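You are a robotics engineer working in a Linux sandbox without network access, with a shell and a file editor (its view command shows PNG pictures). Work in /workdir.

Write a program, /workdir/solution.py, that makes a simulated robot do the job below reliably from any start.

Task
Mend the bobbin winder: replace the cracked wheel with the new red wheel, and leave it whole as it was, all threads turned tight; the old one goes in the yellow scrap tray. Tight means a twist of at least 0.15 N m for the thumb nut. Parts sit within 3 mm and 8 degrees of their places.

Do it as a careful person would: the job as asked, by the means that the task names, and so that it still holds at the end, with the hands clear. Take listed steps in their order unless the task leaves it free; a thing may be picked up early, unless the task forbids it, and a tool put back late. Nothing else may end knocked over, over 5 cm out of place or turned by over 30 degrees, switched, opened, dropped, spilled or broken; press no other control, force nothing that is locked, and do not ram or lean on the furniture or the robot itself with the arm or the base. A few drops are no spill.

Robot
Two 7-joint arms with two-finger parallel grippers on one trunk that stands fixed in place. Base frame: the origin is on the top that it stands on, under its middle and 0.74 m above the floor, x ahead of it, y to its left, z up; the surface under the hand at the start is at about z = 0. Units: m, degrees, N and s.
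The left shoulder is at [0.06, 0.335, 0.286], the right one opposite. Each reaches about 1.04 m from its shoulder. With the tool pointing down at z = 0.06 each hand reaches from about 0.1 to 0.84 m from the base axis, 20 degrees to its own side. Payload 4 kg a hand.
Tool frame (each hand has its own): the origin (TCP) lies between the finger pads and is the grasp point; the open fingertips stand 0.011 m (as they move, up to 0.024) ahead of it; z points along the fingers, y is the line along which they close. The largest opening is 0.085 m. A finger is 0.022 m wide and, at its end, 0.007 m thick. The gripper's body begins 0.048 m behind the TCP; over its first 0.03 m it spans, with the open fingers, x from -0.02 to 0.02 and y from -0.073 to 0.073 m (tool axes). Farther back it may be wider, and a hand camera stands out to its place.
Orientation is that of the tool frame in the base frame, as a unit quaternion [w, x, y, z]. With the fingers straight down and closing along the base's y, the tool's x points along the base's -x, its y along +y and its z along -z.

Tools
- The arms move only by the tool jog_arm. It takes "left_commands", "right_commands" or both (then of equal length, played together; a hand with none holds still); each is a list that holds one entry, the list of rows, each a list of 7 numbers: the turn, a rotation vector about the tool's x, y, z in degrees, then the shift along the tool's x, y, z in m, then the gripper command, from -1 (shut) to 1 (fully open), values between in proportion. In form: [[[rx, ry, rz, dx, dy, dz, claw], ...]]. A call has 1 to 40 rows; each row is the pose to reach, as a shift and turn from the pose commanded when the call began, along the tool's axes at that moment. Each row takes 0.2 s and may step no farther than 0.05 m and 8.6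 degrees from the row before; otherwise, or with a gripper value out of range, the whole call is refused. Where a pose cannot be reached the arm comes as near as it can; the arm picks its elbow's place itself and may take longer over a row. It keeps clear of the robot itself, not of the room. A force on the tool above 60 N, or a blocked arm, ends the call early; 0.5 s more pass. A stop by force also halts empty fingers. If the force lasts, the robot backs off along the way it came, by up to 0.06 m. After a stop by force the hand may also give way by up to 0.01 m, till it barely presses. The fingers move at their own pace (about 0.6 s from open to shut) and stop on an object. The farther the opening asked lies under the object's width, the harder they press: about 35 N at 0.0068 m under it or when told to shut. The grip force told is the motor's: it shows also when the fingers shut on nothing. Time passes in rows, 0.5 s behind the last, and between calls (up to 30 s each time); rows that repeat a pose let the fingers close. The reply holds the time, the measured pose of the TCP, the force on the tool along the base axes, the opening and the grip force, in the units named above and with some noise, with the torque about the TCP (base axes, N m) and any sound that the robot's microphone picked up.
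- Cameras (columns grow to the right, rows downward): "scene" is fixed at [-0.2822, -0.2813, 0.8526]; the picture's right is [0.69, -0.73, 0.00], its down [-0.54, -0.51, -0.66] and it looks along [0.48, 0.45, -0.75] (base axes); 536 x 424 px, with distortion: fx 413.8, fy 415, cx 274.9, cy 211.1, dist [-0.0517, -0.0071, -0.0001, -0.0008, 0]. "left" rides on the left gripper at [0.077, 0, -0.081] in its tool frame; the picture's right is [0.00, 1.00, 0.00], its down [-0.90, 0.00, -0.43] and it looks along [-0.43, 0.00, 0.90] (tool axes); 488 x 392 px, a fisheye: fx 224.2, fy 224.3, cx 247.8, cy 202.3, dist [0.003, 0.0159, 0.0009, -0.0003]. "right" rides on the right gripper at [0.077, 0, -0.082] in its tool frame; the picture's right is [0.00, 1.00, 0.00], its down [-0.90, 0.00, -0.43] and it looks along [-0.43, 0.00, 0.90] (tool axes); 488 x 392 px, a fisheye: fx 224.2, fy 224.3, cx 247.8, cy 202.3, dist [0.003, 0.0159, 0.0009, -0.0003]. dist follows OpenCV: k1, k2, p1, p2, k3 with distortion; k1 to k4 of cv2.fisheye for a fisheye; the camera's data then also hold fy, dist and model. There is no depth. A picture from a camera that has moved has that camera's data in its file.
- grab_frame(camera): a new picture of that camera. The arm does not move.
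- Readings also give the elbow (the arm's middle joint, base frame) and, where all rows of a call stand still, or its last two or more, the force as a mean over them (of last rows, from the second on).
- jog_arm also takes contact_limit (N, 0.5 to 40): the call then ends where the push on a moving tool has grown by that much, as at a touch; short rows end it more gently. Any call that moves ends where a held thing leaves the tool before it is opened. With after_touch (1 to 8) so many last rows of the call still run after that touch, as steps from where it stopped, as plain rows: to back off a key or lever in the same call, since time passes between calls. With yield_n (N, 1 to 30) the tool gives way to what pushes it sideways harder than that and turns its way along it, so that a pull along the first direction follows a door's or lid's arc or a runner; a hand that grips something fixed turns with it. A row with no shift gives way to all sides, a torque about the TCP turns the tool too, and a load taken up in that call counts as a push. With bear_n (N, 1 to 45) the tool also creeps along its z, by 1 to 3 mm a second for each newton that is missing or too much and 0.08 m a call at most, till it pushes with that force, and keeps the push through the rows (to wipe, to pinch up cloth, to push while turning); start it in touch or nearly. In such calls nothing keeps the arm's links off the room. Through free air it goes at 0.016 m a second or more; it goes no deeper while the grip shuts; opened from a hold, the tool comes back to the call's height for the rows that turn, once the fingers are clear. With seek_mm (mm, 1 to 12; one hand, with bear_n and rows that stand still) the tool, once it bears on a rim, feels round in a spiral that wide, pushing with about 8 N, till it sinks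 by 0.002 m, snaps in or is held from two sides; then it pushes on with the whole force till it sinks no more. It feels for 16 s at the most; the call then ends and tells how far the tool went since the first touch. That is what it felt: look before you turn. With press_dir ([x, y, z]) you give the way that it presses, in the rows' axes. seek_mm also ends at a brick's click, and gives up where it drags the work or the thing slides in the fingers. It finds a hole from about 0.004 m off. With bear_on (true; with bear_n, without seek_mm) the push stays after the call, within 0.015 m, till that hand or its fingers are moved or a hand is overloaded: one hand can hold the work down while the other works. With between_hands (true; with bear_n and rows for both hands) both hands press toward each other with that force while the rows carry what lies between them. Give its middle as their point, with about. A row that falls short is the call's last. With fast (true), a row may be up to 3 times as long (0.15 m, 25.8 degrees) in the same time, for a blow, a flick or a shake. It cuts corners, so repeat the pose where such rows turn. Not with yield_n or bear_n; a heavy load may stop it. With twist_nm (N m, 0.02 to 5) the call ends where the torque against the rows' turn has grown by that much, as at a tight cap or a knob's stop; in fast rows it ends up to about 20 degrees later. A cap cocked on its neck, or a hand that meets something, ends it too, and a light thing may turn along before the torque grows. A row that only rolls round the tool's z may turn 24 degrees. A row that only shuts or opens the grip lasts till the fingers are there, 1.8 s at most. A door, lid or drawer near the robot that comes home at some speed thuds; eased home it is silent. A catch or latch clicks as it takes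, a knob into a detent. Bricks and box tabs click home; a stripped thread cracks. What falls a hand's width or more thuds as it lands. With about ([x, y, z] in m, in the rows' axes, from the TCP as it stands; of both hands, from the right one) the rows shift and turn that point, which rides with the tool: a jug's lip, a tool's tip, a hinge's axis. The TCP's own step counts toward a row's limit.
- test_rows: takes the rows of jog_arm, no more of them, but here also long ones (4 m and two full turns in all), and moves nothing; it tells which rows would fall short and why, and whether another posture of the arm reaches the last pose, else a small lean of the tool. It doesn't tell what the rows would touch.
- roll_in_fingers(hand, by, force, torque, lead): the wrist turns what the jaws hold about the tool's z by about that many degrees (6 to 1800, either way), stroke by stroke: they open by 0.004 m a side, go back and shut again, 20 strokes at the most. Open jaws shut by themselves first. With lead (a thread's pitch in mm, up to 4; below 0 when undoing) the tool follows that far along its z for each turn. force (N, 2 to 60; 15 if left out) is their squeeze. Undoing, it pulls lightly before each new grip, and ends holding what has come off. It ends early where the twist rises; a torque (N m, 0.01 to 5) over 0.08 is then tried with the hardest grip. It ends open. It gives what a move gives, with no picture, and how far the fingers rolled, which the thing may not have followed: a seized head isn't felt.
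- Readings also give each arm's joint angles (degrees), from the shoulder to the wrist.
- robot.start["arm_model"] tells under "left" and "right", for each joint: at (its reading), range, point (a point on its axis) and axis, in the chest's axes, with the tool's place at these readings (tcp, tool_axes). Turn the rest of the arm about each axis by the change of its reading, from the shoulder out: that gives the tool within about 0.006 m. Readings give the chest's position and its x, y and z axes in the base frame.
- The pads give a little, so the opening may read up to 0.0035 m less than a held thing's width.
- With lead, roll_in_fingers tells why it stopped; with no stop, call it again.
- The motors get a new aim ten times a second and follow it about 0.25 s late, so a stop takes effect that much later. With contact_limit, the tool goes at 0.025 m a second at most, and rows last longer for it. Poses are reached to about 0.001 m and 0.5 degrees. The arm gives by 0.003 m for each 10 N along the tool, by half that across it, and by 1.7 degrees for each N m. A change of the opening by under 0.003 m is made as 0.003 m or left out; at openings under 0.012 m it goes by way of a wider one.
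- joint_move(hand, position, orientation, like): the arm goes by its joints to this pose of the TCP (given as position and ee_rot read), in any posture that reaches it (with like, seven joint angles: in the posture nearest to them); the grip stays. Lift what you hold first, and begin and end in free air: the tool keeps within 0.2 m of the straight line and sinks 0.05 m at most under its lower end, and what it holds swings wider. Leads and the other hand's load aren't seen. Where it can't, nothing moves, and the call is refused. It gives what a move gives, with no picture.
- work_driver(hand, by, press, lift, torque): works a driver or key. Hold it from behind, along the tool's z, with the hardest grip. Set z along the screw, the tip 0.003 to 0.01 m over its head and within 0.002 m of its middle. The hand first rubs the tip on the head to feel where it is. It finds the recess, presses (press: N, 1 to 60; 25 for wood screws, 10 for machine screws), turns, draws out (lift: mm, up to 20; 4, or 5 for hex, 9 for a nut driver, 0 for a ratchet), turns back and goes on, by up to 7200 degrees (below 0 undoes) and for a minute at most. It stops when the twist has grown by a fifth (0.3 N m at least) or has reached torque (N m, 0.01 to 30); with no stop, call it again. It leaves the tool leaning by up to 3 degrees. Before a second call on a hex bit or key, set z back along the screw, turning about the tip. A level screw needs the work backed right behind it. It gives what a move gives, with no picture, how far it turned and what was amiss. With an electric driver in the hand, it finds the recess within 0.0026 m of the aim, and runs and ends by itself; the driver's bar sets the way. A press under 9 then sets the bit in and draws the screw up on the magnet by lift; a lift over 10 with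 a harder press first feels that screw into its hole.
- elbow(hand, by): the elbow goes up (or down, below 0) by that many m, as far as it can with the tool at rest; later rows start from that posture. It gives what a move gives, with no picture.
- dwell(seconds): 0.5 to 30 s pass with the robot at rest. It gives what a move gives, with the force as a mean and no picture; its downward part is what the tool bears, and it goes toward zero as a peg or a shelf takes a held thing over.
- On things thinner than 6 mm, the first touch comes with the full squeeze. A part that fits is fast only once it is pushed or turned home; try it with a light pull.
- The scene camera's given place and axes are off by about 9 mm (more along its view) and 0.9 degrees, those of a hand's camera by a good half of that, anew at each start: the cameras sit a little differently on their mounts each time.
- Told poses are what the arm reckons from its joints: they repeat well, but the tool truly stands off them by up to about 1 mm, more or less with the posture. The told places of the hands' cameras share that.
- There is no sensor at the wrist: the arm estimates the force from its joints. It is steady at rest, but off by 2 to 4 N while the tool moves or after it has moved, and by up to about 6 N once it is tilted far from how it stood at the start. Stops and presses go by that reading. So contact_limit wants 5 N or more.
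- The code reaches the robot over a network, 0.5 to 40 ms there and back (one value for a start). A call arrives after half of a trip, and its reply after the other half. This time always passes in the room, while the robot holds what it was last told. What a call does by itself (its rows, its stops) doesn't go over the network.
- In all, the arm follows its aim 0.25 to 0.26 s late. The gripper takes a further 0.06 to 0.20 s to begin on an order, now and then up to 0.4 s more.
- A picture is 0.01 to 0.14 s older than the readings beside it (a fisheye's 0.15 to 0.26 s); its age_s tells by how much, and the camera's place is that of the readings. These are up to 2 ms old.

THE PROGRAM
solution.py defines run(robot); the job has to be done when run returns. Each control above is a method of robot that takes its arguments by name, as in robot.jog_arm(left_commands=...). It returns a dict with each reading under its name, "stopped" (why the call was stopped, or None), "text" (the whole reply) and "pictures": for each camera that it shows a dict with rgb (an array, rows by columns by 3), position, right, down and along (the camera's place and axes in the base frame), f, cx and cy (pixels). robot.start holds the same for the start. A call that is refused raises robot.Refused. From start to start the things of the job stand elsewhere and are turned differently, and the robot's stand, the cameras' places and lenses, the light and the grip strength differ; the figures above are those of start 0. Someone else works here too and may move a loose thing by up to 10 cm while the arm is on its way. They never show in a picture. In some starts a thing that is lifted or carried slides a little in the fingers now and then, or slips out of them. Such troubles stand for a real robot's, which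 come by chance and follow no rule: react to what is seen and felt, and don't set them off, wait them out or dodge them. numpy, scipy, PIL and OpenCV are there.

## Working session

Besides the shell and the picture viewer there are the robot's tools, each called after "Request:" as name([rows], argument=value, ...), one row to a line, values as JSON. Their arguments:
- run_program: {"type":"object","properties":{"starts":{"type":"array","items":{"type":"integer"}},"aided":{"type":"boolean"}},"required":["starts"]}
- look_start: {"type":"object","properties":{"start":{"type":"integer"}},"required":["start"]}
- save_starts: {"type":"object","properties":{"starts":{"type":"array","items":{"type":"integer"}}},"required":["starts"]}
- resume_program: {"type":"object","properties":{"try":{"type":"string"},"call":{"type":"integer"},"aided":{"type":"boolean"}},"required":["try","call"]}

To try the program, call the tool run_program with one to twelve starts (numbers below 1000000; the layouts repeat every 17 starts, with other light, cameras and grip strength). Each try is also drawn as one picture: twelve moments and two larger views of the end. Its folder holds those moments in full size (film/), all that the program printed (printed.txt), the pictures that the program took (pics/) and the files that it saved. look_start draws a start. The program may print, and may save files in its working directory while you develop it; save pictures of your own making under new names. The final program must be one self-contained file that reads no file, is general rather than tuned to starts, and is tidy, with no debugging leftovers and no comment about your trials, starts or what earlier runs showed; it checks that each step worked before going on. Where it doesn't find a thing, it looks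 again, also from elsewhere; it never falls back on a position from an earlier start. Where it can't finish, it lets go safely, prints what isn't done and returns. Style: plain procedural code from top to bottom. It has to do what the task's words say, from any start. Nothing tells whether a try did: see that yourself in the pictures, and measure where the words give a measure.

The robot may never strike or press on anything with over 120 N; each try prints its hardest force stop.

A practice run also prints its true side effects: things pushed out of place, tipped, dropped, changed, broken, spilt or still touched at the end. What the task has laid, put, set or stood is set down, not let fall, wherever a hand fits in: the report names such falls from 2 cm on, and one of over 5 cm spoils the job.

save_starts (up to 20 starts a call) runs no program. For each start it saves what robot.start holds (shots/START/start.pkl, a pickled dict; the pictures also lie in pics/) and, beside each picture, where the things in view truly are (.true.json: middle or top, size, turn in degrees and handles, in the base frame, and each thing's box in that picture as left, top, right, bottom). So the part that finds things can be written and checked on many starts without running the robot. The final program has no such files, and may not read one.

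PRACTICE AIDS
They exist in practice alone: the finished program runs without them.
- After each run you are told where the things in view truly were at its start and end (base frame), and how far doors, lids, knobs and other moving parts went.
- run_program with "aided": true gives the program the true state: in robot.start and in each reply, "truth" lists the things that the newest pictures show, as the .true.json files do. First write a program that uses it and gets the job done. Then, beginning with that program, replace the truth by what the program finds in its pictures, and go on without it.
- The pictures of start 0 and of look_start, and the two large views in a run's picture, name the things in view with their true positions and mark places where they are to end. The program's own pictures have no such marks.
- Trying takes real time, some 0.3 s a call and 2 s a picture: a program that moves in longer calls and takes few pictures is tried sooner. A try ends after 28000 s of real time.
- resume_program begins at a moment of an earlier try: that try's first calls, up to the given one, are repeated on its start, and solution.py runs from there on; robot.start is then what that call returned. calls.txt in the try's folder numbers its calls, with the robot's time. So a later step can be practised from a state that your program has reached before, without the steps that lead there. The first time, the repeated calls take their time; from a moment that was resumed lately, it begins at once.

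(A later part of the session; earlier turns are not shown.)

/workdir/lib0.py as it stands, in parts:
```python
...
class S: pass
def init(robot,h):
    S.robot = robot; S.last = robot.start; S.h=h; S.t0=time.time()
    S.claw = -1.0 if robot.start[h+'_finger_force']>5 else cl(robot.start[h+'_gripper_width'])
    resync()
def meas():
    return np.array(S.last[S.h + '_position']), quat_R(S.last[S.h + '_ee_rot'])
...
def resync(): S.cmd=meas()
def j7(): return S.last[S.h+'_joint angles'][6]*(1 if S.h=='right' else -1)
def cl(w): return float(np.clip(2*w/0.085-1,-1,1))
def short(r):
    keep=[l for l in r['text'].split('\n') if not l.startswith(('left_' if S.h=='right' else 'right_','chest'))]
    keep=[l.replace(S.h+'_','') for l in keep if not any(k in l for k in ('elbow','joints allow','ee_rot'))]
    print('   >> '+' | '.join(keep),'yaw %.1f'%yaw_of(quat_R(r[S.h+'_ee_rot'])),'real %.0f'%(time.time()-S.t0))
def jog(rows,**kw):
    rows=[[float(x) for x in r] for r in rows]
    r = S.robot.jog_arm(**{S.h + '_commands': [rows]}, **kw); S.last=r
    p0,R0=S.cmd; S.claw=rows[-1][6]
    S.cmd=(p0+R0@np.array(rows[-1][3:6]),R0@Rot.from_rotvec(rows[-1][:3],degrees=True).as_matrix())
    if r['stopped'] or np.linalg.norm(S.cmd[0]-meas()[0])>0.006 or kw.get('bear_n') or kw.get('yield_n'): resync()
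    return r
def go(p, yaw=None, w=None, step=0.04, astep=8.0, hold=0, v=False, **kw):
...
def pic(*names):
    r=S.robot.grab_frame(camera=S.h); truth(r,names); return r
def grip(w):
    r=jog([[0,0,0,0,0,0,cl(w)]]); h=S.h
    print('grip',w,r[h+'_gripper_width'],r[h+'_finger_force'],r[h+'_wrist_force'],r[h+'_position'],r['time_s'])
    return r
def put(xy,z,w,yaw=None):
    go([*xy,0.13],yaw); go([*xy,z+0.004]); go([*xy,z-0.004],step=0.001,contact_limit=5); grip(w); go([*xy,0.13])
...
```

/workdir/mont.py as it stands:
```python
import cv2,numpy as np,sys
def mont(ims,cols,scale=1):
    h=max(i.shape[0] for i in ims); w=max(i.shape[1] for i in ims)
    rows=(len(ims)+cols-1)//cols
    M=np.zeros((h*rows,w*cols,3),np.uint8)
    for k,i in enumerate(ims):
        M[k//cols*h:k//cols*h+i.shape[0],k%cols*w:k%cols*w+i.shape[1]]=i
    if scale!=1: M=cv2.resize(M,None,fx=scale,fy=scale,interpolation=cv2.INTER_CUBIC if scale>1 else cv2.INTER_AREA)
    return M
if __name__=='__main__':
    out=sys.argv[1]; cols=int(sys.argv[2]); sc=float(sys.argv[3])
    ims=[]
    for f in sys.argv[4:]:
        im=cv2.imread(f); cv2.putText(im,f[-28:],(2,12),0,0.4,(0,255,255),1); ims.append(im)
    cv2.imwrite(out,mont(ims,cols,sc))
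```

```bash
cd /workdir; cut -c1-400 runs/006_start0/printed.txt | grep -v ^grip | sed 's/wrist_//g; s/gripper_width/w/; s/finger_force/ff/; s/joint angles/J/' | head -62;  python3 mont.py v/a.png 3 1.3 $(ls runs/006_start0/pics/*right.png | tail -9)
```

```text
go [0.185 0.069 0.13 ] err [-0.2  0.   0.1] yaw 89.8  F [0.8, 0.1, -0.8] w 0.0403 t 40.4
go [0.185 0.069 0.07 ] err [ 0.  -0.1  0.2] yaw 89.8  F [0.5, 0.0, 0.2] w 0.0403 t 41.4
   >> time_s: 44.4 | position: [0.1848, 0.0691, 0.0701] | force: [-0.2, 0.1, -1.0] | torque: [0.13, 0.03, 0.18] | w: 0.0365 | ff: 0.0 | J: [109.2, 45.1, 57.0, 112.1, -49.6, 51.4, -105.5] yaw -79.8 real 6
   >> time_s: 49.7 | position: [0.1856, 0.0689, 0.0713] | force: [2.7, -1.1, -1.7] | torque: [0.2, -0.22, 0.09] | w: 0.0252 | ff: 34.9 | J: [31.9, 57.2, -69.6, 109.2, 62.6, 62.8, 72.1] yaw -159.4 real 19
   >> time_s: 54.7 | position: [0.1852, 0.0687, 0.0714] | force: [-1.5, -0.5, -0.9] | torque: [0.1, -0.18, 0.01] | w: 0.0365 | ff: 0.1 | J: [109.2, 44.9, 57.1, 112.1, -49.5, 51.5, -105.7] yaw -80.0 real 26
    T thumb nut [0.185, 0.249, 0.05] -90.0 0 [0.043, 0.057]
    T thumb nut [0.185, 0.069, 0.051] -174.0 0 [0.044, 0.058]
   >> time_s: 59.8 | position: [0.1859, 0.0691, 0.0722] | force: [1.8, -1.5, -2.1] | torque: [0.09, -0.24, 0.14] | w: 0.0255 | ff: 34.5 | J: [31.9, 57.3, -69.8, 109.0, 62.4, 63.0, 72.5] yaw -159.3 real 40
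   >> time_s: 65.1 | position: [0.1849, 0.069, 0.0714] | force: [-1.0, 0.3, -1.0] | torque: [0.0, -0.15, 0.09] | w: 0.0368 | ff: 0.1 | J: [109.2, 44.8, 56.9, 112.0, -49.3, 51.4, -105.9] yaw -79.9 real 47
    T thumb nut [0.185, 0.249, 0.05] -90.0 0 [0.043, 0.057]
    T thumb nut [0.185, 0.069, 0.052] 104.0 0 [0.045, 0.059]
   >> time_s: 70.3 | position: [0.1855, 0.0691, 0.0731] | force: [2.8, -0.6, -0.4] | torque: [0.03, -0.08, -0.04] | w: 0.0261 | ff: 34.7 | J: [31.9, 57.2, -70.0, 109.0, 62.4, 63.3, 72.3] yaw -159.4 real 60
   >> time_s: 75.3 | position: [0.1843, 0.0693, 0.0731] | force: [0.9, -0.9, -1.8] | torque: [0.15, 0.03, 0.06] | w: 0.0357 | ff: 0.0 | J: [109.4, 44.5, 57.0, 112.1, -49.1, 51.3, -106.0] yaw -79.8 real 67
   >> time_s: 80.5 | position: [0.1855, 0.0689, 0.0739] | force: [0.1, 0.8, 1.8] | torque: [-0.08, -0.17, 0.15] | w: 0.0252 | ff: 34.4 | J: [32.3, 55.9, -68.4, 109.0, 60.9, 61.8, 73.1] yaw -159.7 real 79
   >> time_s: 85.6 | position: [0.1848, 0.0693, 0.0742] | force: [0.5, -0.1, -1.9] | torque: [-0.24, 0.07, 0.18] | w: 0.0365 | ff: 0.1 | J: [110.2, 45.4, 58.7, 111.8, -49.9, 52.7, -105.6] yaw -80.2 real 86
   >> time_s: 90.7 | position: [0.1856, 0.069, 0.0744] | force: [0.4, -1.5, -0.3] | torque: [-0.26, -0.06, 0.11] | w: 0.0252 | ff: 34.5 | J: [34.0, 52.2, -63.1, 108.9, 56.7, 57.4, 76.7] yaw -159.6 real 96
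   >> time_s: 95.9 | position: [0.1844, 0.0695, 0.0747] | force: [-0.2, -0.3, -0.9] | torque: [0.03, 0.07, 0.0] | w: 0.0365 | ff: 0.0 | J: [108.6, 43.7, 55.5, 111.7, -47.5, 50.8, -107.7] yaw -80.0 real 103
   >> time_s: 101.4 | position: [0.1858, 0.0691, 0.0755] | force: [1.6, -0.9, -0.9] | torque: [0.06, -0.2, 0.03] | w: 0.0261 | ff: 35.3 | J: [35.1, 50.3, -60.4, 108.9, 54.4, 55.3, 78.9] yaw -159.4 real 113
   >> time_s: 106.5 | position: [0.1843, 0.0692, 0.0746] | force: [0.5, 0.0, -1.3] | torque: [0.01, 0.05, -0.04] | w: 0.0357 | ff: 0.0 | J: [105.8, 41.5, 50.4, 111.7, -43.8, 48.0, -111.1] yaw -80.0 real 120
   >> time_s: 111.8 | position: [0.1854, 0.0686, 0.0763] | force: [1.1, 1.9, -2.3] | torque: [-0.07, -0.18, -0.18] | w: 0.0255 | ff: 35.3 | J: [34.1, 51.9, -63.2, 108.9, 56.5, 57.5, 77.0] yaw -159.3 real 130
   >> time_s: 117.3 | position: [0.1844, 0.0692, 0.0757] | force: [0.2, -0.3, -0.9] | torque: [0.04, 0.26, -0.12] | w: 0.0365 | ff: 0.0 | J: [106.8, 42.1, 52.1, 111.6, -44.6, 49.1, -110.1] yaw -79.8 real 137
   >> time_s: 122.3 | position: [0.1855, 0.0688, 0.0769] | force: [-0.1, 0.6, -1.2] | torque: [0.21, -0.02, 0.08] | w: 0.0252 | ff: 35.2 | J: [31.6, 56.9, -70.3, 108.7, 61.6, 63.6, 72.8] yaw -159.6 real 148
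   >> time_s: 127.4 | position: [0.1842, 0.0691, 0.0769] | force: [1.0, 0.1, 0.0] | torque: [0.14, 0.25, 0.0] | w: 0.0365 | ff: 0.0 | J: [106.1, 41.3, 50.7, 111.5, -43.3, 48.2, -111.4] yaw -79.9 real 154
   >> time_s: 132.8 | position: [0.1848, 0.0687, 0.0773] | force: [0.3, 0.5, -0.6] | torque: [-0.03, 0.03, -0.05] | w: 0.0261 | ff: 34.8 | J: [34.5, 50.9, -62.0, 109.0, 55.4, 56.3, 77.6] yaw -159.6 real 164
   >> time_s: 138.1 | position: [0.1851, 0.0694, 0.0778] | force: [0.7, 0.4, 0.3] | torque: [-0.12, 0.19, -0.04] | w: 0.0357 | ff: 0.0 | J: [109.3, 44.0, 57.0, 111.5, -47.9, 51.9, -107.0] yaw -79.9 real 171
   >> time_s: 143.5 | position: [0.1854, 0.0688, 0.0782] | force: [2.2, 1.2, -0.6] | torque: [-0.01, 0.07, 0.1] | w: 0.0255 | ff: 34.3 | J: [33.4, 52.5, -64.6, 109.0, 57.3, 58.4, 75.8] yaw -159.9 real 180
    T thumb nut [0.185, 0.249, 0.05] -90.0 0 [0.043, 0.057]
    T thumb nut [0.185, 0.069, 0.057] 177.0 0 [0.049, 0.064]
go [0.1854 0.0688 0.1182] err [-0.2 -0.2  1. ] yaw -160.0  F [0.4, 0.4, -3.6] w 0.0255 t 145.9
    T thumb nut [0.185, 0.249, 0.05] -90.0 0 [0.043, 0.057]
    T thumb nut [0.185, 0.069, 0.098] 176.0 0 [0.09, 0.105]
go [0.35 0.   0.13] err [ 0.3 -0.2  0. ] yaw 90.2  F [-0.5, 0.1, -1.5] w 0.0255 t 149.2
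go [0.35  0.    0.031] err [-0.3 -0.1 -0.7] yaw 90.2  F [-1.0, 0.5, -0.5] w 0.0255 t 150.4
go [0.35  0.    0.023] err [-0.2 -0.1  5.9] yaw 90.2 STOP F [-1.5, 0.3, 0.3] w 0.0255 t 152.1
go [0.35 0.   0.13] err [-0.9 -0.6  0.6] yaw 90.2  F [0.7, -0.2, -1.3] w 0.0397 t 154.1
go [0.185 0.249 0.13 ] err [1.  0.5 0.4] yaw 89.5  F [0.3, -0.7, -1.5] w 0.0397 t 156.3
go [0.185 0.249 0.07 ] err [ 0.8  1.  -0.6] yaw 89.6  F [-0.4, 0.0, -1.3] w 0.0397 t 157.2
   >> time_s: 159.4 | position: [0.1855, 0.2496, 0.071] | force: [0.2, 0.8, -1.6] | torque: [0.02, -0.03, 0.1] | w: 0.0357 | ff: 0.1 | J: [103.0, 60.5, 55.4, 73.0, -49.5, 70.6, -87.5] yaw -41.1 real 208
   >> time_s: 163.4 | position: [0.1859, 0.2491, 0.0712] | force: [-0.8, -1.5, -1.2] | torque: [-0.33, 0.33, 0.03] | w: 0.0252 | ff: 34.7 | J: [52.4, 65.7, -60.7, 70.3, 55.9, 73.5, 16.8] | right hand out of reach, approached as far as the arm can: row 8 (row 8: the arm would meet the robot's body; short by 0.0 m and 18.0 degrees) yaw 127.9 real 219
   >> time_s: 168.6 | position: [0.186, 0.2497, 0.0705] | force: [-0.2, -0.4, -1.7] | torque: [0.09, 0.15, -0.02] | w: 0.0365 | ff: 0.0 | J: [103.2, 61.0, 56.4, 73.0, -50.4, 71.2, -172.3] | right hand out of reach, approached as far as the arm can: row 11 (row 11: the arm would meet the robot's body; short by 0.0 m and 3.0 degrees) yaw -126.3 real 227
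    T thumb nut [0.185, 0.249, 0.051] 81.0 0 [0.043, 0.058]
    T thumb nut [0.349, 0.0, 0.007] 67.0 0 [0.0, 0.015]
   >> time_s: 173.9 | position: [0.1863, 0.2484, 0.0712] | force: [-2.7, -4.1, -0.5] | torque: [-0.34, -0.01, 0.13] | w: 0.0261 | ff: 35.3 | J: [52.6, 65.3, -59.9, 70.3, 55.4, 73.2, 16.7] | right hand out of reach, approached as far as the arm can: row 11 (row 11: the arm would meet the robot's body; short by 0.0 m and 3.0 degrees) yaw 127.7 real 242
   >> time_s: 180.0 | position: [0.1865, 0.2493, 0.0714] | force: [0.0, -1.6, -0.7] | torque: [0.15, 0.01, 0.05] | w: 0.0357 | ff: 0.1 | J: [103.3, 61.1, 56.9, 72.8, -50.6, 71.6, -171.4] | right hand out of reach, approached as far as the arm can: row 11 (row 11: the arm would meet the robot's body; short by 0.0 m and 4.0 degrees) yaw -125.5 real 253
    T thumb nut [0.185, 0.249, 0.051] -25.0 0 [0.044, 0.059]
    T thumb nut [0.349, 0.0, 0.007] 67.0 0 [0.0, 0.015]
   >> time_s: 185.3 | position: [0.1862, 0.2484, 0.0722] | force: [-2.3, -5.6, 0.5] | torque: [-0.06, 0.11, 0.08] | w: 0.0252 | ff: 35.0 | J: [53.2, 64.3, -57.8, 70.3, 53.4, 72.1, 18.1] | right hand out of reach, approached as far as the arm can: row 11 (row 11: the arm would meet the robot's body; short by 0.0 m and 3.0 degrees) yaw 128.0 real 270
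   >> time_s: 191.6 | position: [0.1857, 0.2495, 0.0715] | force: [-0.1, 0.0, -0.3] | torque: [0.03, 0.07, 0.21] | w: 0.0365 | ff: 0.2 | J: [103.0, 60.6, 55.6, 72.7, -49.3, 71.0, -175.2] | right hand out of reach, approached as far as the arm can: row 12 (row 12: the arm would meet the robot's body; short by 0.0 m and 23.0 degrees) yaw -128.6 real 282
   >> time_s: 196.9 | position: [0.1861, 0.2486, 0.0734] | force: [-1.1, -4.0, 0.3] | torque: [-0.2, -0.11, 0.12] | w: 0.0261 | ff: 34.9 | J: [52.7, 65.3, -60.1, 69.9, 55.2, 73.7, 17.4] | right hand out of reach, approached as far as the arm can: row 12 (row 12: the arm would meet the robot's body; short by 0.0 m and 23.0 degrees) yaw 128.0 real 295
   >> time_s: 202.9 | position: [0.1855, 0.2496, 0.0731] | force: [0.9, -0.3, -0.7] | torque: [0.03, 0.18, -0.21] | w: 0.036 | ff: 0.1 | J: [103.0, 60.4, 55.5, 72.8, -49.3, 70.9, -175.4] | right hand out of reach, approached as far as the arm can: row 12 (row 12: the arm would meet the robot's body; short by 0.0 m and 23.0 degrees) yaw -128.8 real 305
   >> time_s: 208.2 | position: [0.1859, 0.2487, 0.0739] | force: [-0.1, -2.6, -0.2] | torque: [-0.08, 0.01, 0.04] | w: 0.0252 | ff: 34.7 | J: [53.0, 64.5, -58.6, 70.1, 53.8, 72.7, 17.5] | right hand out of reach, approached as far as the arm can: row 12 (row 12: the arm would meet the robot's body; short by 0.0 m and 24.0 degrees) yaw 127.7 real 318
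   >> time_s: 213.6 | position: [0.1856, 0.2494, 0.0736] | force: [0.2, -0.7, -0.2] | torque: [0.01, 0.15, 0.03] | w: 0.0365 | ff: 0.1 | J: [102.6, 60.1, 54.7, 72.6, -48.5, 70.8, -175.3] | right hand out of reach, approached as far as the arm can: row 12 (row 12: the arm would meet the robot's body; short by 0.0 m and 24.0 degrees) yaw -128.3 real 327
   >> time_s: 219.1 | position: [0.1859, 0.2487, 0.0747] | force: [-0.2, -3.5, -0.2] | torque: [-0.36, 0.0, -0.08] | w: 0.0261 | ff: 34.8 | J: [52.6, 65.5, -60.8, 70.0, 55.9, 74.1, 16.8] | right hand out of reach, approached as far as the arm can: row 12 (row 12: the arm would meet the robot's body; short by 0.0 m and 24.0 degrees) yaw 127.9 real 337
   >> time_s: 225.0 | position: [0.186, 0.2496, 0.0741] | force: [-0.2, 0.2, -1.0] | torque: [-0.17, 0.12, -0.04] | w: 0.036 | ff: 0.1 | J: [103.0, 60.4, 55.8, 72.8, -49.5, 71.1, -175.2] | right hand out of reach, approached as far as the arm can: row 12 (row 12: the arm would meet the robot's body; short by 0.0 m and 24.0 degrees) yaw -128.7 real 347
   >> time_s: 230.4 | position: [0.1861, 0.2483, 0.075] | force: [-2.9, -4.9, 0.1] | torque: [0.07, 0.04, 0.09] | w: 0.0252 | ff: 34.9 | J: [53.0, 64.6, -58.9, 70.0, 54.0, 73.1, 18.9] | right hand out of reach, approached as far as the arm can: row 12 (row 12: the arm would meet the robot's body; short by 0.0 m and 22.0 degrees) yaw 129.2 real 360
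   >> time_s: 236.3 | position: [0.1858, 0.2491, 0.0745] | force: [-0.3, -0.4, -1.3] | torque: [0.0, -0.05, -0.09] | w: 0.0365 | ff: 0.2 | J: [102.7, 60.3, 55.3, 72.5, -48.9, 71.3, -175.6] | right hand out of reach, approached as far as the arm can: row 12 (row 12: the arm would meet the robot's body; short by 0.0 m and 22.0 degrees) yaw -128.8 real 368
   >> time_s: 241.8 | position: [0.186, 0.2487, 0.0763] | force: [0.5, -4.6, 0.8] | torque: [-0.28, 0.26, -0.07] | w: 0.0261 | ff: 34.6 | J: [53.0, 64.3, -58.6, 70.1, 53.6, 72.8, 19.0] | right hand out of reach, approached as far as the arm can: row 12 (row 12: the arm would meet the robot's body; short by 0.0 m and 22.0 degrees) yaw 129.1 real 381
   >> time_s: 248.0 | position: [0.1853, 0.2498, 0.0759] | force: [0.0, -1.0, -1.6] | torque: [-0.06, 0.11, -0.08] | w: 0.0357 | ff: 0.1 | J: [103.2, 60.5, 56.5, 72.8, -50.2, 71.7, -173.9] | right hand out of reach, approached as far as the arm can: row 12 (row 12: the arm would meet the robot's body; short by 0.0 m and 23.0 degrees) yaw -127.8 real 390
   >> time_s: 253.3 | position: [0.1863, 0.249, 0.0767] | force: [-0.4, -1.0, -0.8] | torque: [-0.06, 0.19, 0.23] | w: 0.0255 | ff: 35.0 | J: [53.6, 63.4, -56.6, 70.1, 51.9, 71.7, 19.8] | right hand out of reach, approached as far as the arm can: row 12 (row 12: the arm would meet the robot's body; short by 0.0 m and 23.0 degrees) yaw 129.0 real 401
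   >> time_s: 258.7 | position: [0.1857, 0.2494, 0.0765] | force: [0.9, -0.4, -0.9] | torque: [0.13, 0.21, 0.21] | w: 0.0365 | ff: 0.0 | J: [102.9, 59.9, 55.1, 72.8, -48.5, 70.9, -176.0] | right hand out of reach, approached as far as the arm can: row 12 (row 12: the arm would meet the robot's body; short by 0.0 m and 22.0 degrees) yaw -129.0 real 409
   >> time_s: 264.2 | position: [0.1861, 0.2492, 0.0772] | force: [0.1, -0.9, -1.2] | torque: [0.15, -0.03, 0.14] | w: 0.0255 | ff: 34.6 | J: [53.1, 64.4, -58.6, 69.5, 53.3, 73.3, 19.3] | right hand out of reach, approached as far as the arm can: row 12 (row 12: the arm would meet the robot's body; short by 0.0 m and 22.0 degrees) yaw 129.1 real 419
    T thumb nut [0.185, 0.249, 0.057] -132.0 0 [0.049, 0.064]
```

View /workdir/v/a.png

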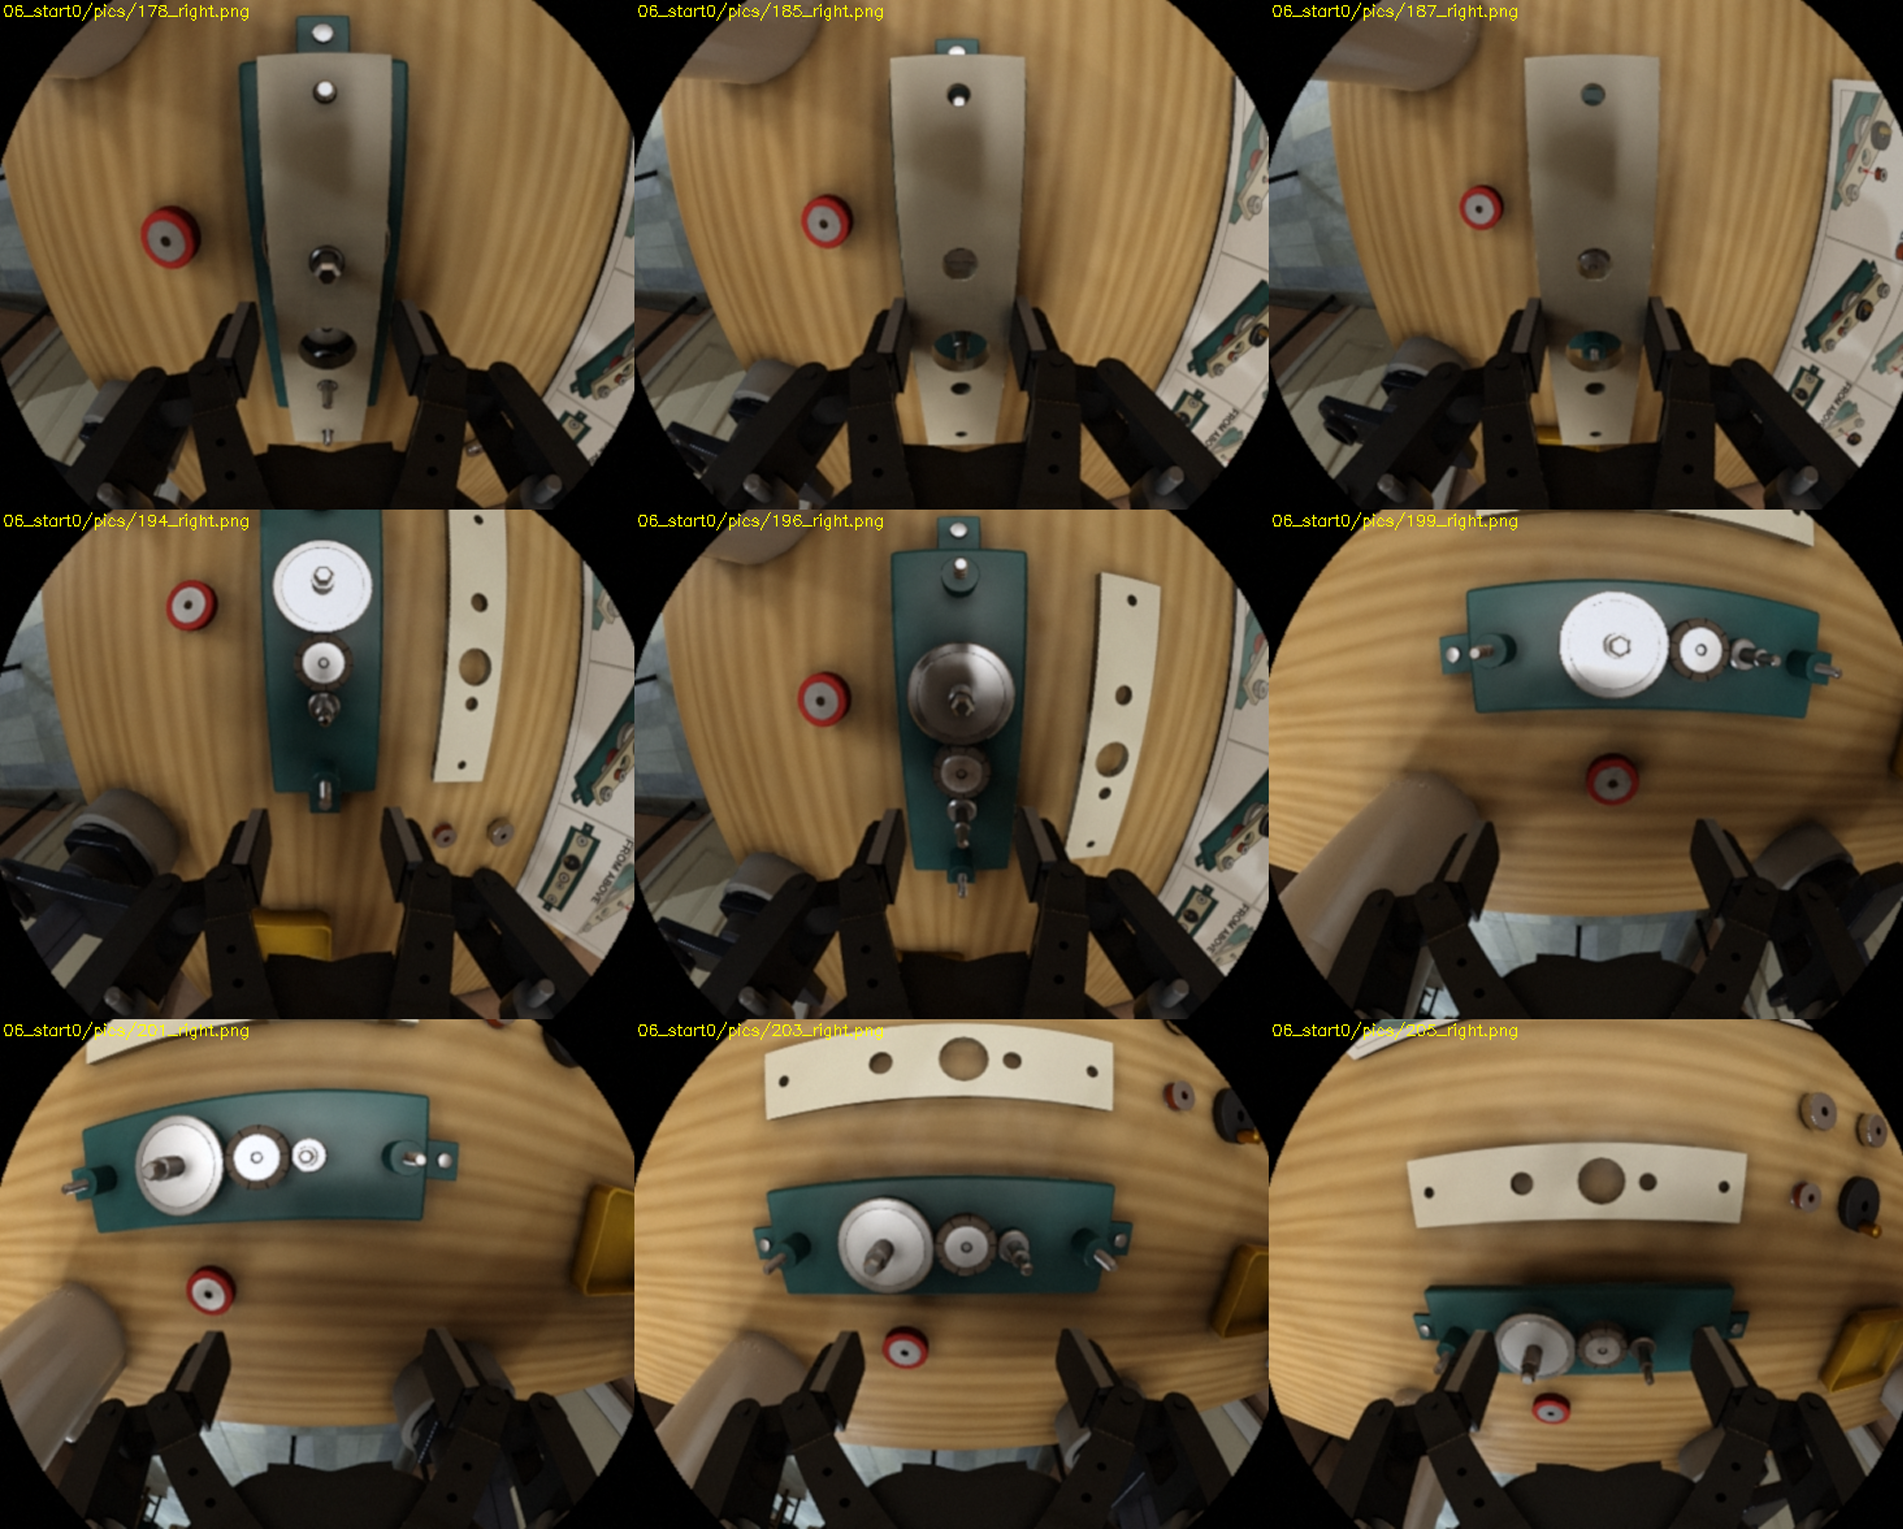

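```bash
cd /workdir; tail -3 runs/006_start0/calls.txt; cat > body.py <<'E'
def trial(xy,ztop,zend,offs,name,yaw=None):
    for o in offs:
        print('--- trial',name,o)
        q=np.array(xy)+np.array(o[:2])/1000
        go([*q,ztop+0.004],None if yaw is None else yaw+(o[2] if len(o)>2 else 0))
        r=go([*q,zend-0.003],step=0.002,contact_limit=7)
        print('   depth left mm',round((meas()[0][2]-zend)*1000,1)); pic(name)
        if meas()[0][2]-zend>0.002:
            r=jog([[0,0,0,0,0,0,S.claw]]*2,bear_n=8,seek_mm=3); short(r)
            print('   depth left mm',round((meas()[0][2]-zend)*1000,1)); pic(name)
        if o is not offs[-1]:
            go([*meas()[0][:2],ztop+0.004],step=0.005)
def run(robot):
    init(robot,'right')
    go([0.185,0.143,0.11],90,0.046)
    go([0.185,0.143,0.0405]); pic()
    grip(0); go([0.185,0.143,0.06],step=0.004); pic('cracked','drive','spindle'); go([0.185,0.143,0.13]); pic()
    put([0.27,-0.14],0.027,0.046)
    go([0.185,0.10,0.085],90,0.085); pic()
    go([0.1,0.186,0.13],90,0.05)
    go([0.1,0.186,0.0265]); pic(); grip(0)
    go([0.1,0.186,0.13]); pic('red')
    go([0.185,0.143,0.13]); pic()
    trial([0.185,0.143],0.0535,0.0405,[(2.5,0),(1.5,0),(0,1.5),(0,-1),(0,0)],'red')
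    grip(0.046); go([0.185,0.143,0.13]); pic('red','drive','spindle')
    go([0.289,0.16,0.13],90,0.06); go([0.289,0.16,0.0245]); grip(0); go([0.289,0.16,0.13]); pic('cover')
    go([0.185,0.159,0.13])
    trial([0.185,0.159],0.0815,0.0585,[(2.5,0),(0,1.5),(0,0,1.0),(0,0,0)],'cover',90)
    grip(0.06); go([0.185,0.159,0.13]); pic('cover','drive','spindle')
E
cat lib0.py body.py > solution.py
```

```text
166 297.9 s grab_frame
167 298.9 s jog_arm
168 298.9 s grab_frame
```

Request:
resume_program(try="runs/006_start0", call=167, aided=true)

```text
start 0: the program ran to its end; ended at 433 s after 83 calls; force stops 0; side effects: none; picture: runs/007_start0/film.png
truly, at the start (base frame, m): drive wheel middle [0.185, 0.188, 0.034], turned -90.0 degrees; winding spindle middle [0.185, 0.116, 0.035], turned -90.0 degrees; red wheel middle [0.1, 0.186, 0.006], turned -117.0 degrees; winder cover middle [0.185, 0.159, 0.039], turned -90.0 degrees; crank wheel middle [0.185, 0.188, 0.06], turned -90.0 degrees; orange bobbin middle [0.185, 0.116, 0.05], turned -90.0 degrees; thumb nut middle [0.185, 0.249, 0.05], turned -90.0 degrees; thumb nut middle [0.185, 0.069, 0.05], turned -90.0 degrees; cracked wheel middle [0.185, 0.143, 0.02], turned -90.0 degrees; winder scrap top [0.145, -0.15, 0.004], turned -90.0 degrees; leaflet middle [0.5, 0.103, 0.133], turned -87.0 degrees; yellow scrap tray middle [0.145, -0.15, 0.013], turned -90.0 degrees
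truly, at the end (base frame, m): drive wheel middle [0.185, 0.188, 0.034], turned -89.0 degrees; winding spindle middle [0.185, 0.117, 0.035], turned -47.0 degrees; red wheel middle [0.185, 0.143, 0.02], turned -119.0 degrees; winder cover middle [0.184, 0.159, 0.039], turned -90.0 degrees; crank wheel middle [0.291, -0.06, 0.016], turned -90.0 degrees; orange bobbin middle [0.289, 0.001, 0.006], turned -90.0 degrees; thumb nut middle [0.35, -0.06, 0.007], turned -135.0 degrees; thumb nut middle [0.349, 0.0, 0.007], turned 67.0 degrees; cracked wheel middle [0.27, -0.14, 0.006], turned -90.0 degrees; winder scrap top [0.145, -0.15, 0.004], turned -90.0 degrees; leaflet middle [0.5, 0.103, 0.133], turned -87.0 degrees; yellow scrap tray middle [0.145, -0.15, 0.013], turned -90.0 degrees
er_width: 0.0441 | finger_force: 35.2 | joint angles: [50.9, 51.2, -43.1, 92.7, 42.4, 52.9, -19.8] | the right tool went since the first touch: [-0.0021, 0.0006, -0.0098] | stopped in row 2 (right hand): it sank and bears again, or is held from two sides; the commanded pose is now the measured one yaw 89.8 real 263
   depth left mm 0.2
    T winder cover [0.184, 0.16, 0.039] -90.0 0 [0.034, 0.043]
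go [0.1842 0.1596 0.0855] err [0.4 0.6 0.1] yaw 89.9  F [-0.1, 0.9, -2.7] w 0.0441 t 410.5
--- trial cover (0, 1.5)
go [0.185  0.1605 0.0855] err [0.4 0.3 0.4] yaw 89.9  F [0.2, 0.4, -2.7] w 0.0441 t 411.2
go [0.185  0.1605 0.0555] err [ 0.4  0.6 22.3] yaw 89.9 STOP F [0.2, -0.5, -0.2] w 0.0441 t 413.2
   depth left mm 19.3
    T winder cover [0.185, 0.161, 0.058] -90.0 0 [0.053, 0.062]
   >> time_s: 417.7 | position: [0.1857, 0.1596, 0.0587] | wrist_force: [0.4, -0.7, 0.5] | mean force: [-0.02, -0.84, 3.7] | wrist_torque: [0.19, 0.1, 0.1] | gripper_width: 0.0441 | finger_force: 35.1 | joint angles: [51.1, 51.5, -42.7, 91.7, 41.3, 53.8, -18.5] | the right tool went since the first touch: [0.0004, -0.0018, -0.019] | stopped in row 2 (right hand): it sank and bears again, or is held from two sides; the commanded pose is now the measured one yaw 90.0 real 291
   depth left mm 0.2
    T winder cover [0.185, 0.159, 0.039] -90.0 0 [0.034, 0.043]
go [0.1857 0.1596 0.0855] err [ 0.4 -0.6  0.5] yaw 89.9  F [0.0, 0.8, -3.5] w 0.0441 t 419.5
--- trial cover (0, 0, 1.0)
go [0.185  0.159  0.0855] err [ 0.  -0.6 -0.3] yaw 90.8  F [1.0, 1.1, -2.8] w 0.0441 t 420.2
go [0.185  0.159  0.0555] err [ 0.6 -0.1  3.2] yaw 90.6 STOP F [0.6, -0.2, 0.4] w 0.0441 t 424.1
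   depth left mm 0.2
    T winder cover [0.185, 0.159, 0.039] -89.0 0 [0.034, 0.043]
go [0.1856 0.1589 0.0855] err [ 0.  -0.5  0.1] yaw 91.0  F [-0.4, -0.3, -2.1] w 0.0441 t 425.9
--- trial cover (0, 0, 0)
go [0.185  0.159  0.0855] err [-0.5  0.3  0.2] yaw 90.5  F [0.0, -0.1, -1.4] w 0.0441 t 426.7
go [0.185  0.159  0.0555] err [0.  0.1 3.4] yaw 90.2 STOP F [-0.2, 0.0, 0.1] w 0.0441 t 430.6
   depth left mm 0.4
    T winder cover [0.184, 0.159, 0.039] -90.0 0 [0.034, 0.043]
grip 0.06 0.0603 0.1 [-0.3, 0.4, 0.6] [0.1848, 0.1591, 0.0588] 431.6
go [0.185 0.159 0.13 ] err [-0.5 -0.2  0.2] yaw 90.2  F [-0.2, -0.4, -1.5] w 0.0603 t 432.5
    T drive wheel [0.185, 0.188, 0.034] -89.0 0 [0.014, 0.054]
    T winding spindle [0.185, 0.117, 0.035] -47.0 0 [0.014, 0.057]
    T winder cover [0.184, 0.159, 0.039] -90.0 0 [0.034, 0.043]
```

```bash
cd /workdir; cat > show.sh <<'E'
cut -c1-600 $1/printed.txt | sed 's/wrist_//g; s/gripper_width/w/; s/finger_force/ff/; s/| joint angles: [^]]*]//; s/; the commanded pose.*yaw/ yaw/'
E
sh show.sh runs/007_start0 | head -76; ls runs/007_start0/pics/*right.png | tail -22 | head -8
```

```text
go [0.185 0.143 0.11 ] err [ 0.5  0.  -0.5] yaw 90.0  F [-0.4, 0.6, 0.3] w 0.0464 t 302.0
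go [0.185  0.143  0.0405] err [ 0.6  0.  -0.3] yaw 89.9  F [0.4, -0.7, -0.3] w 0.0464 t 303.1
grip 0 0.0339 34.9 [0.4, -0.5, -0.4] [0.1857, 0.1431, 0.0403] 304.7
go [0.185 0.143 0.06 ] err [ 0.5 -0.3  0.1] yaw 89.9  F [0.6, 0.1, -1.4] w 0.0339 t 306.3
    T drive wheel [0.185, 0.188, 0.034] -90.0 0 [0.014, 0.054]
    T winding spindle [0.185, 0.116, 0.035] -90.0 0 [0.014, 0.057]
    T cracked wheel [0.185, 0.142, 0.04] -90.0 2 [0.034, 0.047]
go [0.185 0.143 0.13 ] err [ 0.5 -0.5  0.3] yaw 89.9  F [-0.4, 1.4, -2.6] w 0.0339 t 307.4
go [ 0.27 -0.14  0.13] err [-0.3 -0.9  0.4] yaw 89.9  F [0.4, 0.7, -0.9] w 0.0339 t 309.7
go [ 0.27  -0.14   0.031] err [ 0.3 -0.4  0.2] yaw 90.0  F [1.0, 0.0, -0.7] w 0.0339 t 310.8
go [ 0.27  -0.14   0.023] err [ 0.1 -0.2  3. ] yaw 89.9 STOP F [0.1, 1.1, 0.8] w 0.0339 t 313.1
grip 0.046 0.0461 0.2 [0.5, 1.1, 0.3] [0.2701, -0.1402, 0.026] 314.2
go [ 0.27 -0.14  0.13] err [-0.2 -0.5  0. ] yaw 89.8  F [-0.6, -0.2, -1.0] w 0.0461 t 315.5
go [0.185 0.1   0.085] err [ 1.5 -0.1  0.5] yaw 89.8  F [-0.1, -0.9, -1.1] w 0.0847 t 318.2
go [0.1   0.186 0.13 ] err [ 3.9 -3.5 -1.5] yaw 89.8  F [-0.9, -1.3, -1.4] w 0.0499 t 319.5
go [0.1    0.186  0.0265] err [ 4.5 -2.4 -0.9] yaw 89.8  F [-0.5, -0.5, -1.7] w 0.0499 t 321.4
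grip 0 0.0339 35.1 [0.1, 0.1, -1.8] [0.1034, 0.1835, 0.0257] 323.1
go [0.1   0.186 0.13 ] err [ 3.2 -2.9 -3.6] yaw 89.8  F [-0.9, 0.4, -1.6] w 0.0339 t 324.4
    T red wheel [0.103, 0.185, 0.107] -117.0 0 [0.101, 0.113]
go [0.185 0.143 0.13 ] err [ 2.3 -3.3 -3.7] yaw 89.9  F [-1.2, -0.7, -1.4] w 0.0339 t 325.6
--- trial red (2.5, 0)
go [0.1875 0.143  0.0575] err [ 2.9 -2.7 -4.1] yaw 89.9  F [0.3, -0.5, -1.3] w 0.0339 t 326.6
go [0.1875 0.143  0.0375] err [ 3.3 -3.  13. ] yaw 89.9 STOP F [-0.2, -0.8, -0.6] w 0.0339 t 328.0
   depth left mm 10.0
    T red wheel [0.19, 0.142, 0.031] -117.0 0 [0.025, 0.037]
   >> time_s: 339.3 | position: [0.1852, 0.1402, 0.0396] | force: [0.3, 0.9, -0.1] | mean force: [1.38, 0.1, 6.0] | torque: [-0.1, -0.09, 0.02] | w: 0.0336 | ff: 34.9  | the right tool went since the first touch: [-0.0055, 0.0001, -0.0109] | stopped in row 2 (right hand): it sank and bears again, or is held from two sides yaw 89.7 real 86
   depth left mm -0.9
    T red wheel [0.185, 0.142, 0.02] -118.0 2 [0.014, 0.027]
go [0.1852 0.1402 0.0575] err [0.1 0.1 0.3] yaw 89.7  F [-0.3, 0.2, -2.0] w 0.0336 t 340.6
--- trial red (1.5, 0)
go [0.1865 0.143  0.0575] err [0.5 0.1 0.1] yaw 89.8  F [-0.2, -0.2, -1.1] w 0.0336 t 341.4
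go [0.1865 0.143  0.0375] err [ 0.1 -0.4 13. ] yaw 89.8 STOP F [1.0, 0.1, 0.2] w 0.0336 t 343.3
   depth left mm 10.0
    T red wheel [0.186, 0.145, 0.031] -118.0 1 [0.025, 0.038]
   >> time_s: 351.8 | position: [0.1852, 0.1405, 0.0395] | force: [1.5, 1.4, 1.5] | mean force: [1.65, 0.11, 6.69] | torque: [-0.24, 0.04, -0.01] | w: 0.0336 | ff: 35.1  | the right tool went since the first touch: [-0.0014, -0.0025, -0.011] | stopped in row 2 (right hand): it sank and bears again, or is held from two sides yaw 89.5 real 122
   depth left mm -1.0
    T red wheel [0.185, 0.143, 0.02] -118.0 2 [0.014, 0.027]
go [0.1852 0.1405 0.0575] err [ 0.  -0.6  0.1] yaw 89.6  F [-0.1, -0.1, -3.0] w 0.0336 t 353.1
--- trial red (0, 1.5)
go [0.185  0.1445 0.0575] err [-0.5  0.1 -0.2] yaw 89.6  F [1.2, -1.3, -1.4] w 0.0336 t 353.9
go [0.185  0.1445 0.0375] err [-0.1  0.2 12.7] yaw 89.6 STOP F [0.1, -1.0, 0.6] w 0.0336 t 355.6
   depth left mm 9.7
    T red wheel [0.184, 0.147, 0.031] -118.0 2 [0.025, 0.038]
   >> time_s: 363.2 | position: [0.1853, 0.1404, 0.0394] | force: [0.3, 0.6, 0.8] | mean force: [0.01, -1.37, 6.17] | torque: [-0.04, -0.05, 0.03] | w: 0.0336 | ff: 34.3  | the right tool went since the first touch: [0.0003, -0.0042, -0.0111] | stopped in row 2 (right hand): it sank and bears again, or is held from two sides yaw 89.4 real 151
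   depth left mm -1.1
    T red wheel [0.185, 0.143, 0.02] -119.0 3 [0.013, 0.027]
go [0.1853 0.1404 0.0575] err [-0.1  0.1  0.1] yaw 89.4  F [1.4, -0.8, -1.9] w 0.0336 t 364.6
--- trial red (0, -1)
go [0.185  0.142  0.0575] err [ 0.3  0.2 -0.1] yaw 89.4  F [1.3, -1.4, -1.4] w 0.0336 t 365.3
go [0.185  0.142  0.0375] err [-0.4  0.2 12.5] yaw 89.4 STOP F [1.1, -0.7, 1.2] w 0.0336 t 367.1
   depth left mm 9.5
    T red wheel [0.184, 0.144, 0.031] -119.0 3 [0.024, 0.038]
   >> time_s: 375.6 | position: [0.1851, 0.1398, 0.0396] | force: [0.5, -0.6, 0.9] | mean force: [1.34, -1.36, 7.09] | torque: [0.12, 0.07, 0.06] | w: 0.0336 | ff: 34.9  | the right tool went since the first touch: [0.0006, -0.0023, -0.0102] | stopped in row 2 (right hand): it sank and bears again, or is held from two sides yaw 89.4 real 181
   depth left mm -0.9
    T red wheel [0.185, 0.143, 0.021] -119.0 5 [0.013, 0.028]
go [0.1851 0.1398 0.0575] err [-0.3  0.2  0.2] yaw 89.4  F [-0.3, -1.4, -1.0] w 0.0336 t 377.0
--- trial red (0, 0)
go [0.185  0.143  0.0575] err [-0.1 -0.2  0. ] yaw 89.4  F [0.0, -1.6, -0.5] w 0.0336 t 377.8
go [0.185  0.143  0.0375] err [ 0.5  0.  12.7] yaw 89.4 STOP F [-0.8, -1.7, 0.3] w 0.0336 t 379.7
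   depth left mm 9.7
    T red wheel [0.185, 0.145, 0.031] -119.0 3 [0.024, 0.038]
   >> time_s: 389.0 | position: [0.1859, 0.1404, 0.0394] | force: [-1.0, 1.3, 1.2] | mean force: [-1.13, -0.63, 6.28] | torque: [-0.07, -0.16, 0.33] | w: 0.0336 | ff: 35.1  | the right tool went since the first touch: [0.0003, -0.0026, -0.0109] | stopped in row 2 (right hand): it sank and bears again, or is held from two sides yaw 89.4 real 212
   depth left mm -1.1
    T red wheel [0.185, 0.143, 0.02] -119.0 3 [0.013, 0.028]
grip 0.046 0.0467 0.1 [-0.8, -0.1, -0.1] [0.1859, 0.1402, 0.0392] 390.0
go [0.185 0.143 0.13 ] err [-0.4  0.1  0.8] yaw 89.4  F [0.0, 0.1, -1.5] w 0.0467 t 391.3
    T drive wheel [0.185, 0.188, 0.034] -89.0 0 [0.014, 0.054]
    T winding spindle [0.185, 0.116, 0.035] -47.0 0 [0.014, 0.057]
    T red wheel [0.185, 0.143, 0.02] -119.0 0 [0.014, 0.026]
go [0.289 0.16  0.13 ] err [ 0.5 -0.5  0.1] yaw 89.8  F [0.3, -0.3, -0.2] w 0.0609 t 392.6
go [0.289  0.16   0.0245] err [-0.6  0.  -0.1] yaw 89.8  F [-0.6, 0.2, -0.9] w 0.0609 t 393.7
grip 0 0.0441 34.7 [-0.9, 0.9, -0.7] [0.288, 0.1598, 0.0249] 395.4
go [0.289 0.16  0.13 ] err [-0.1 -0.2  0.1] yaw 89.8  F [0.0, -0.7, -0.5] w 0.0441 t 396.6
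    T winder cover [0.288, 0.16, 0.11] -90.0 0 [0.105, 0.114]
go [0.185 0.159 0.13 ] err [-0.1 -0.6  0.2] yaw 89.8  F [1.2, 0.2, -2.0] w 0.0441 t 397.8
--- trial cover (2.5, 0)
runs/007_start0/pics/224_right.png
runs/007_start0/pics/227_right.png
runs/007_start0/pics/229_right.png
runs/007_start0/pics/232_right.png
runs/007_start0/pics/235_right.png
runs/007_start0/pics/239_right.png
runs/007_start0/pics/241_right.png
runs/007_start0/pics/245_right.png
```

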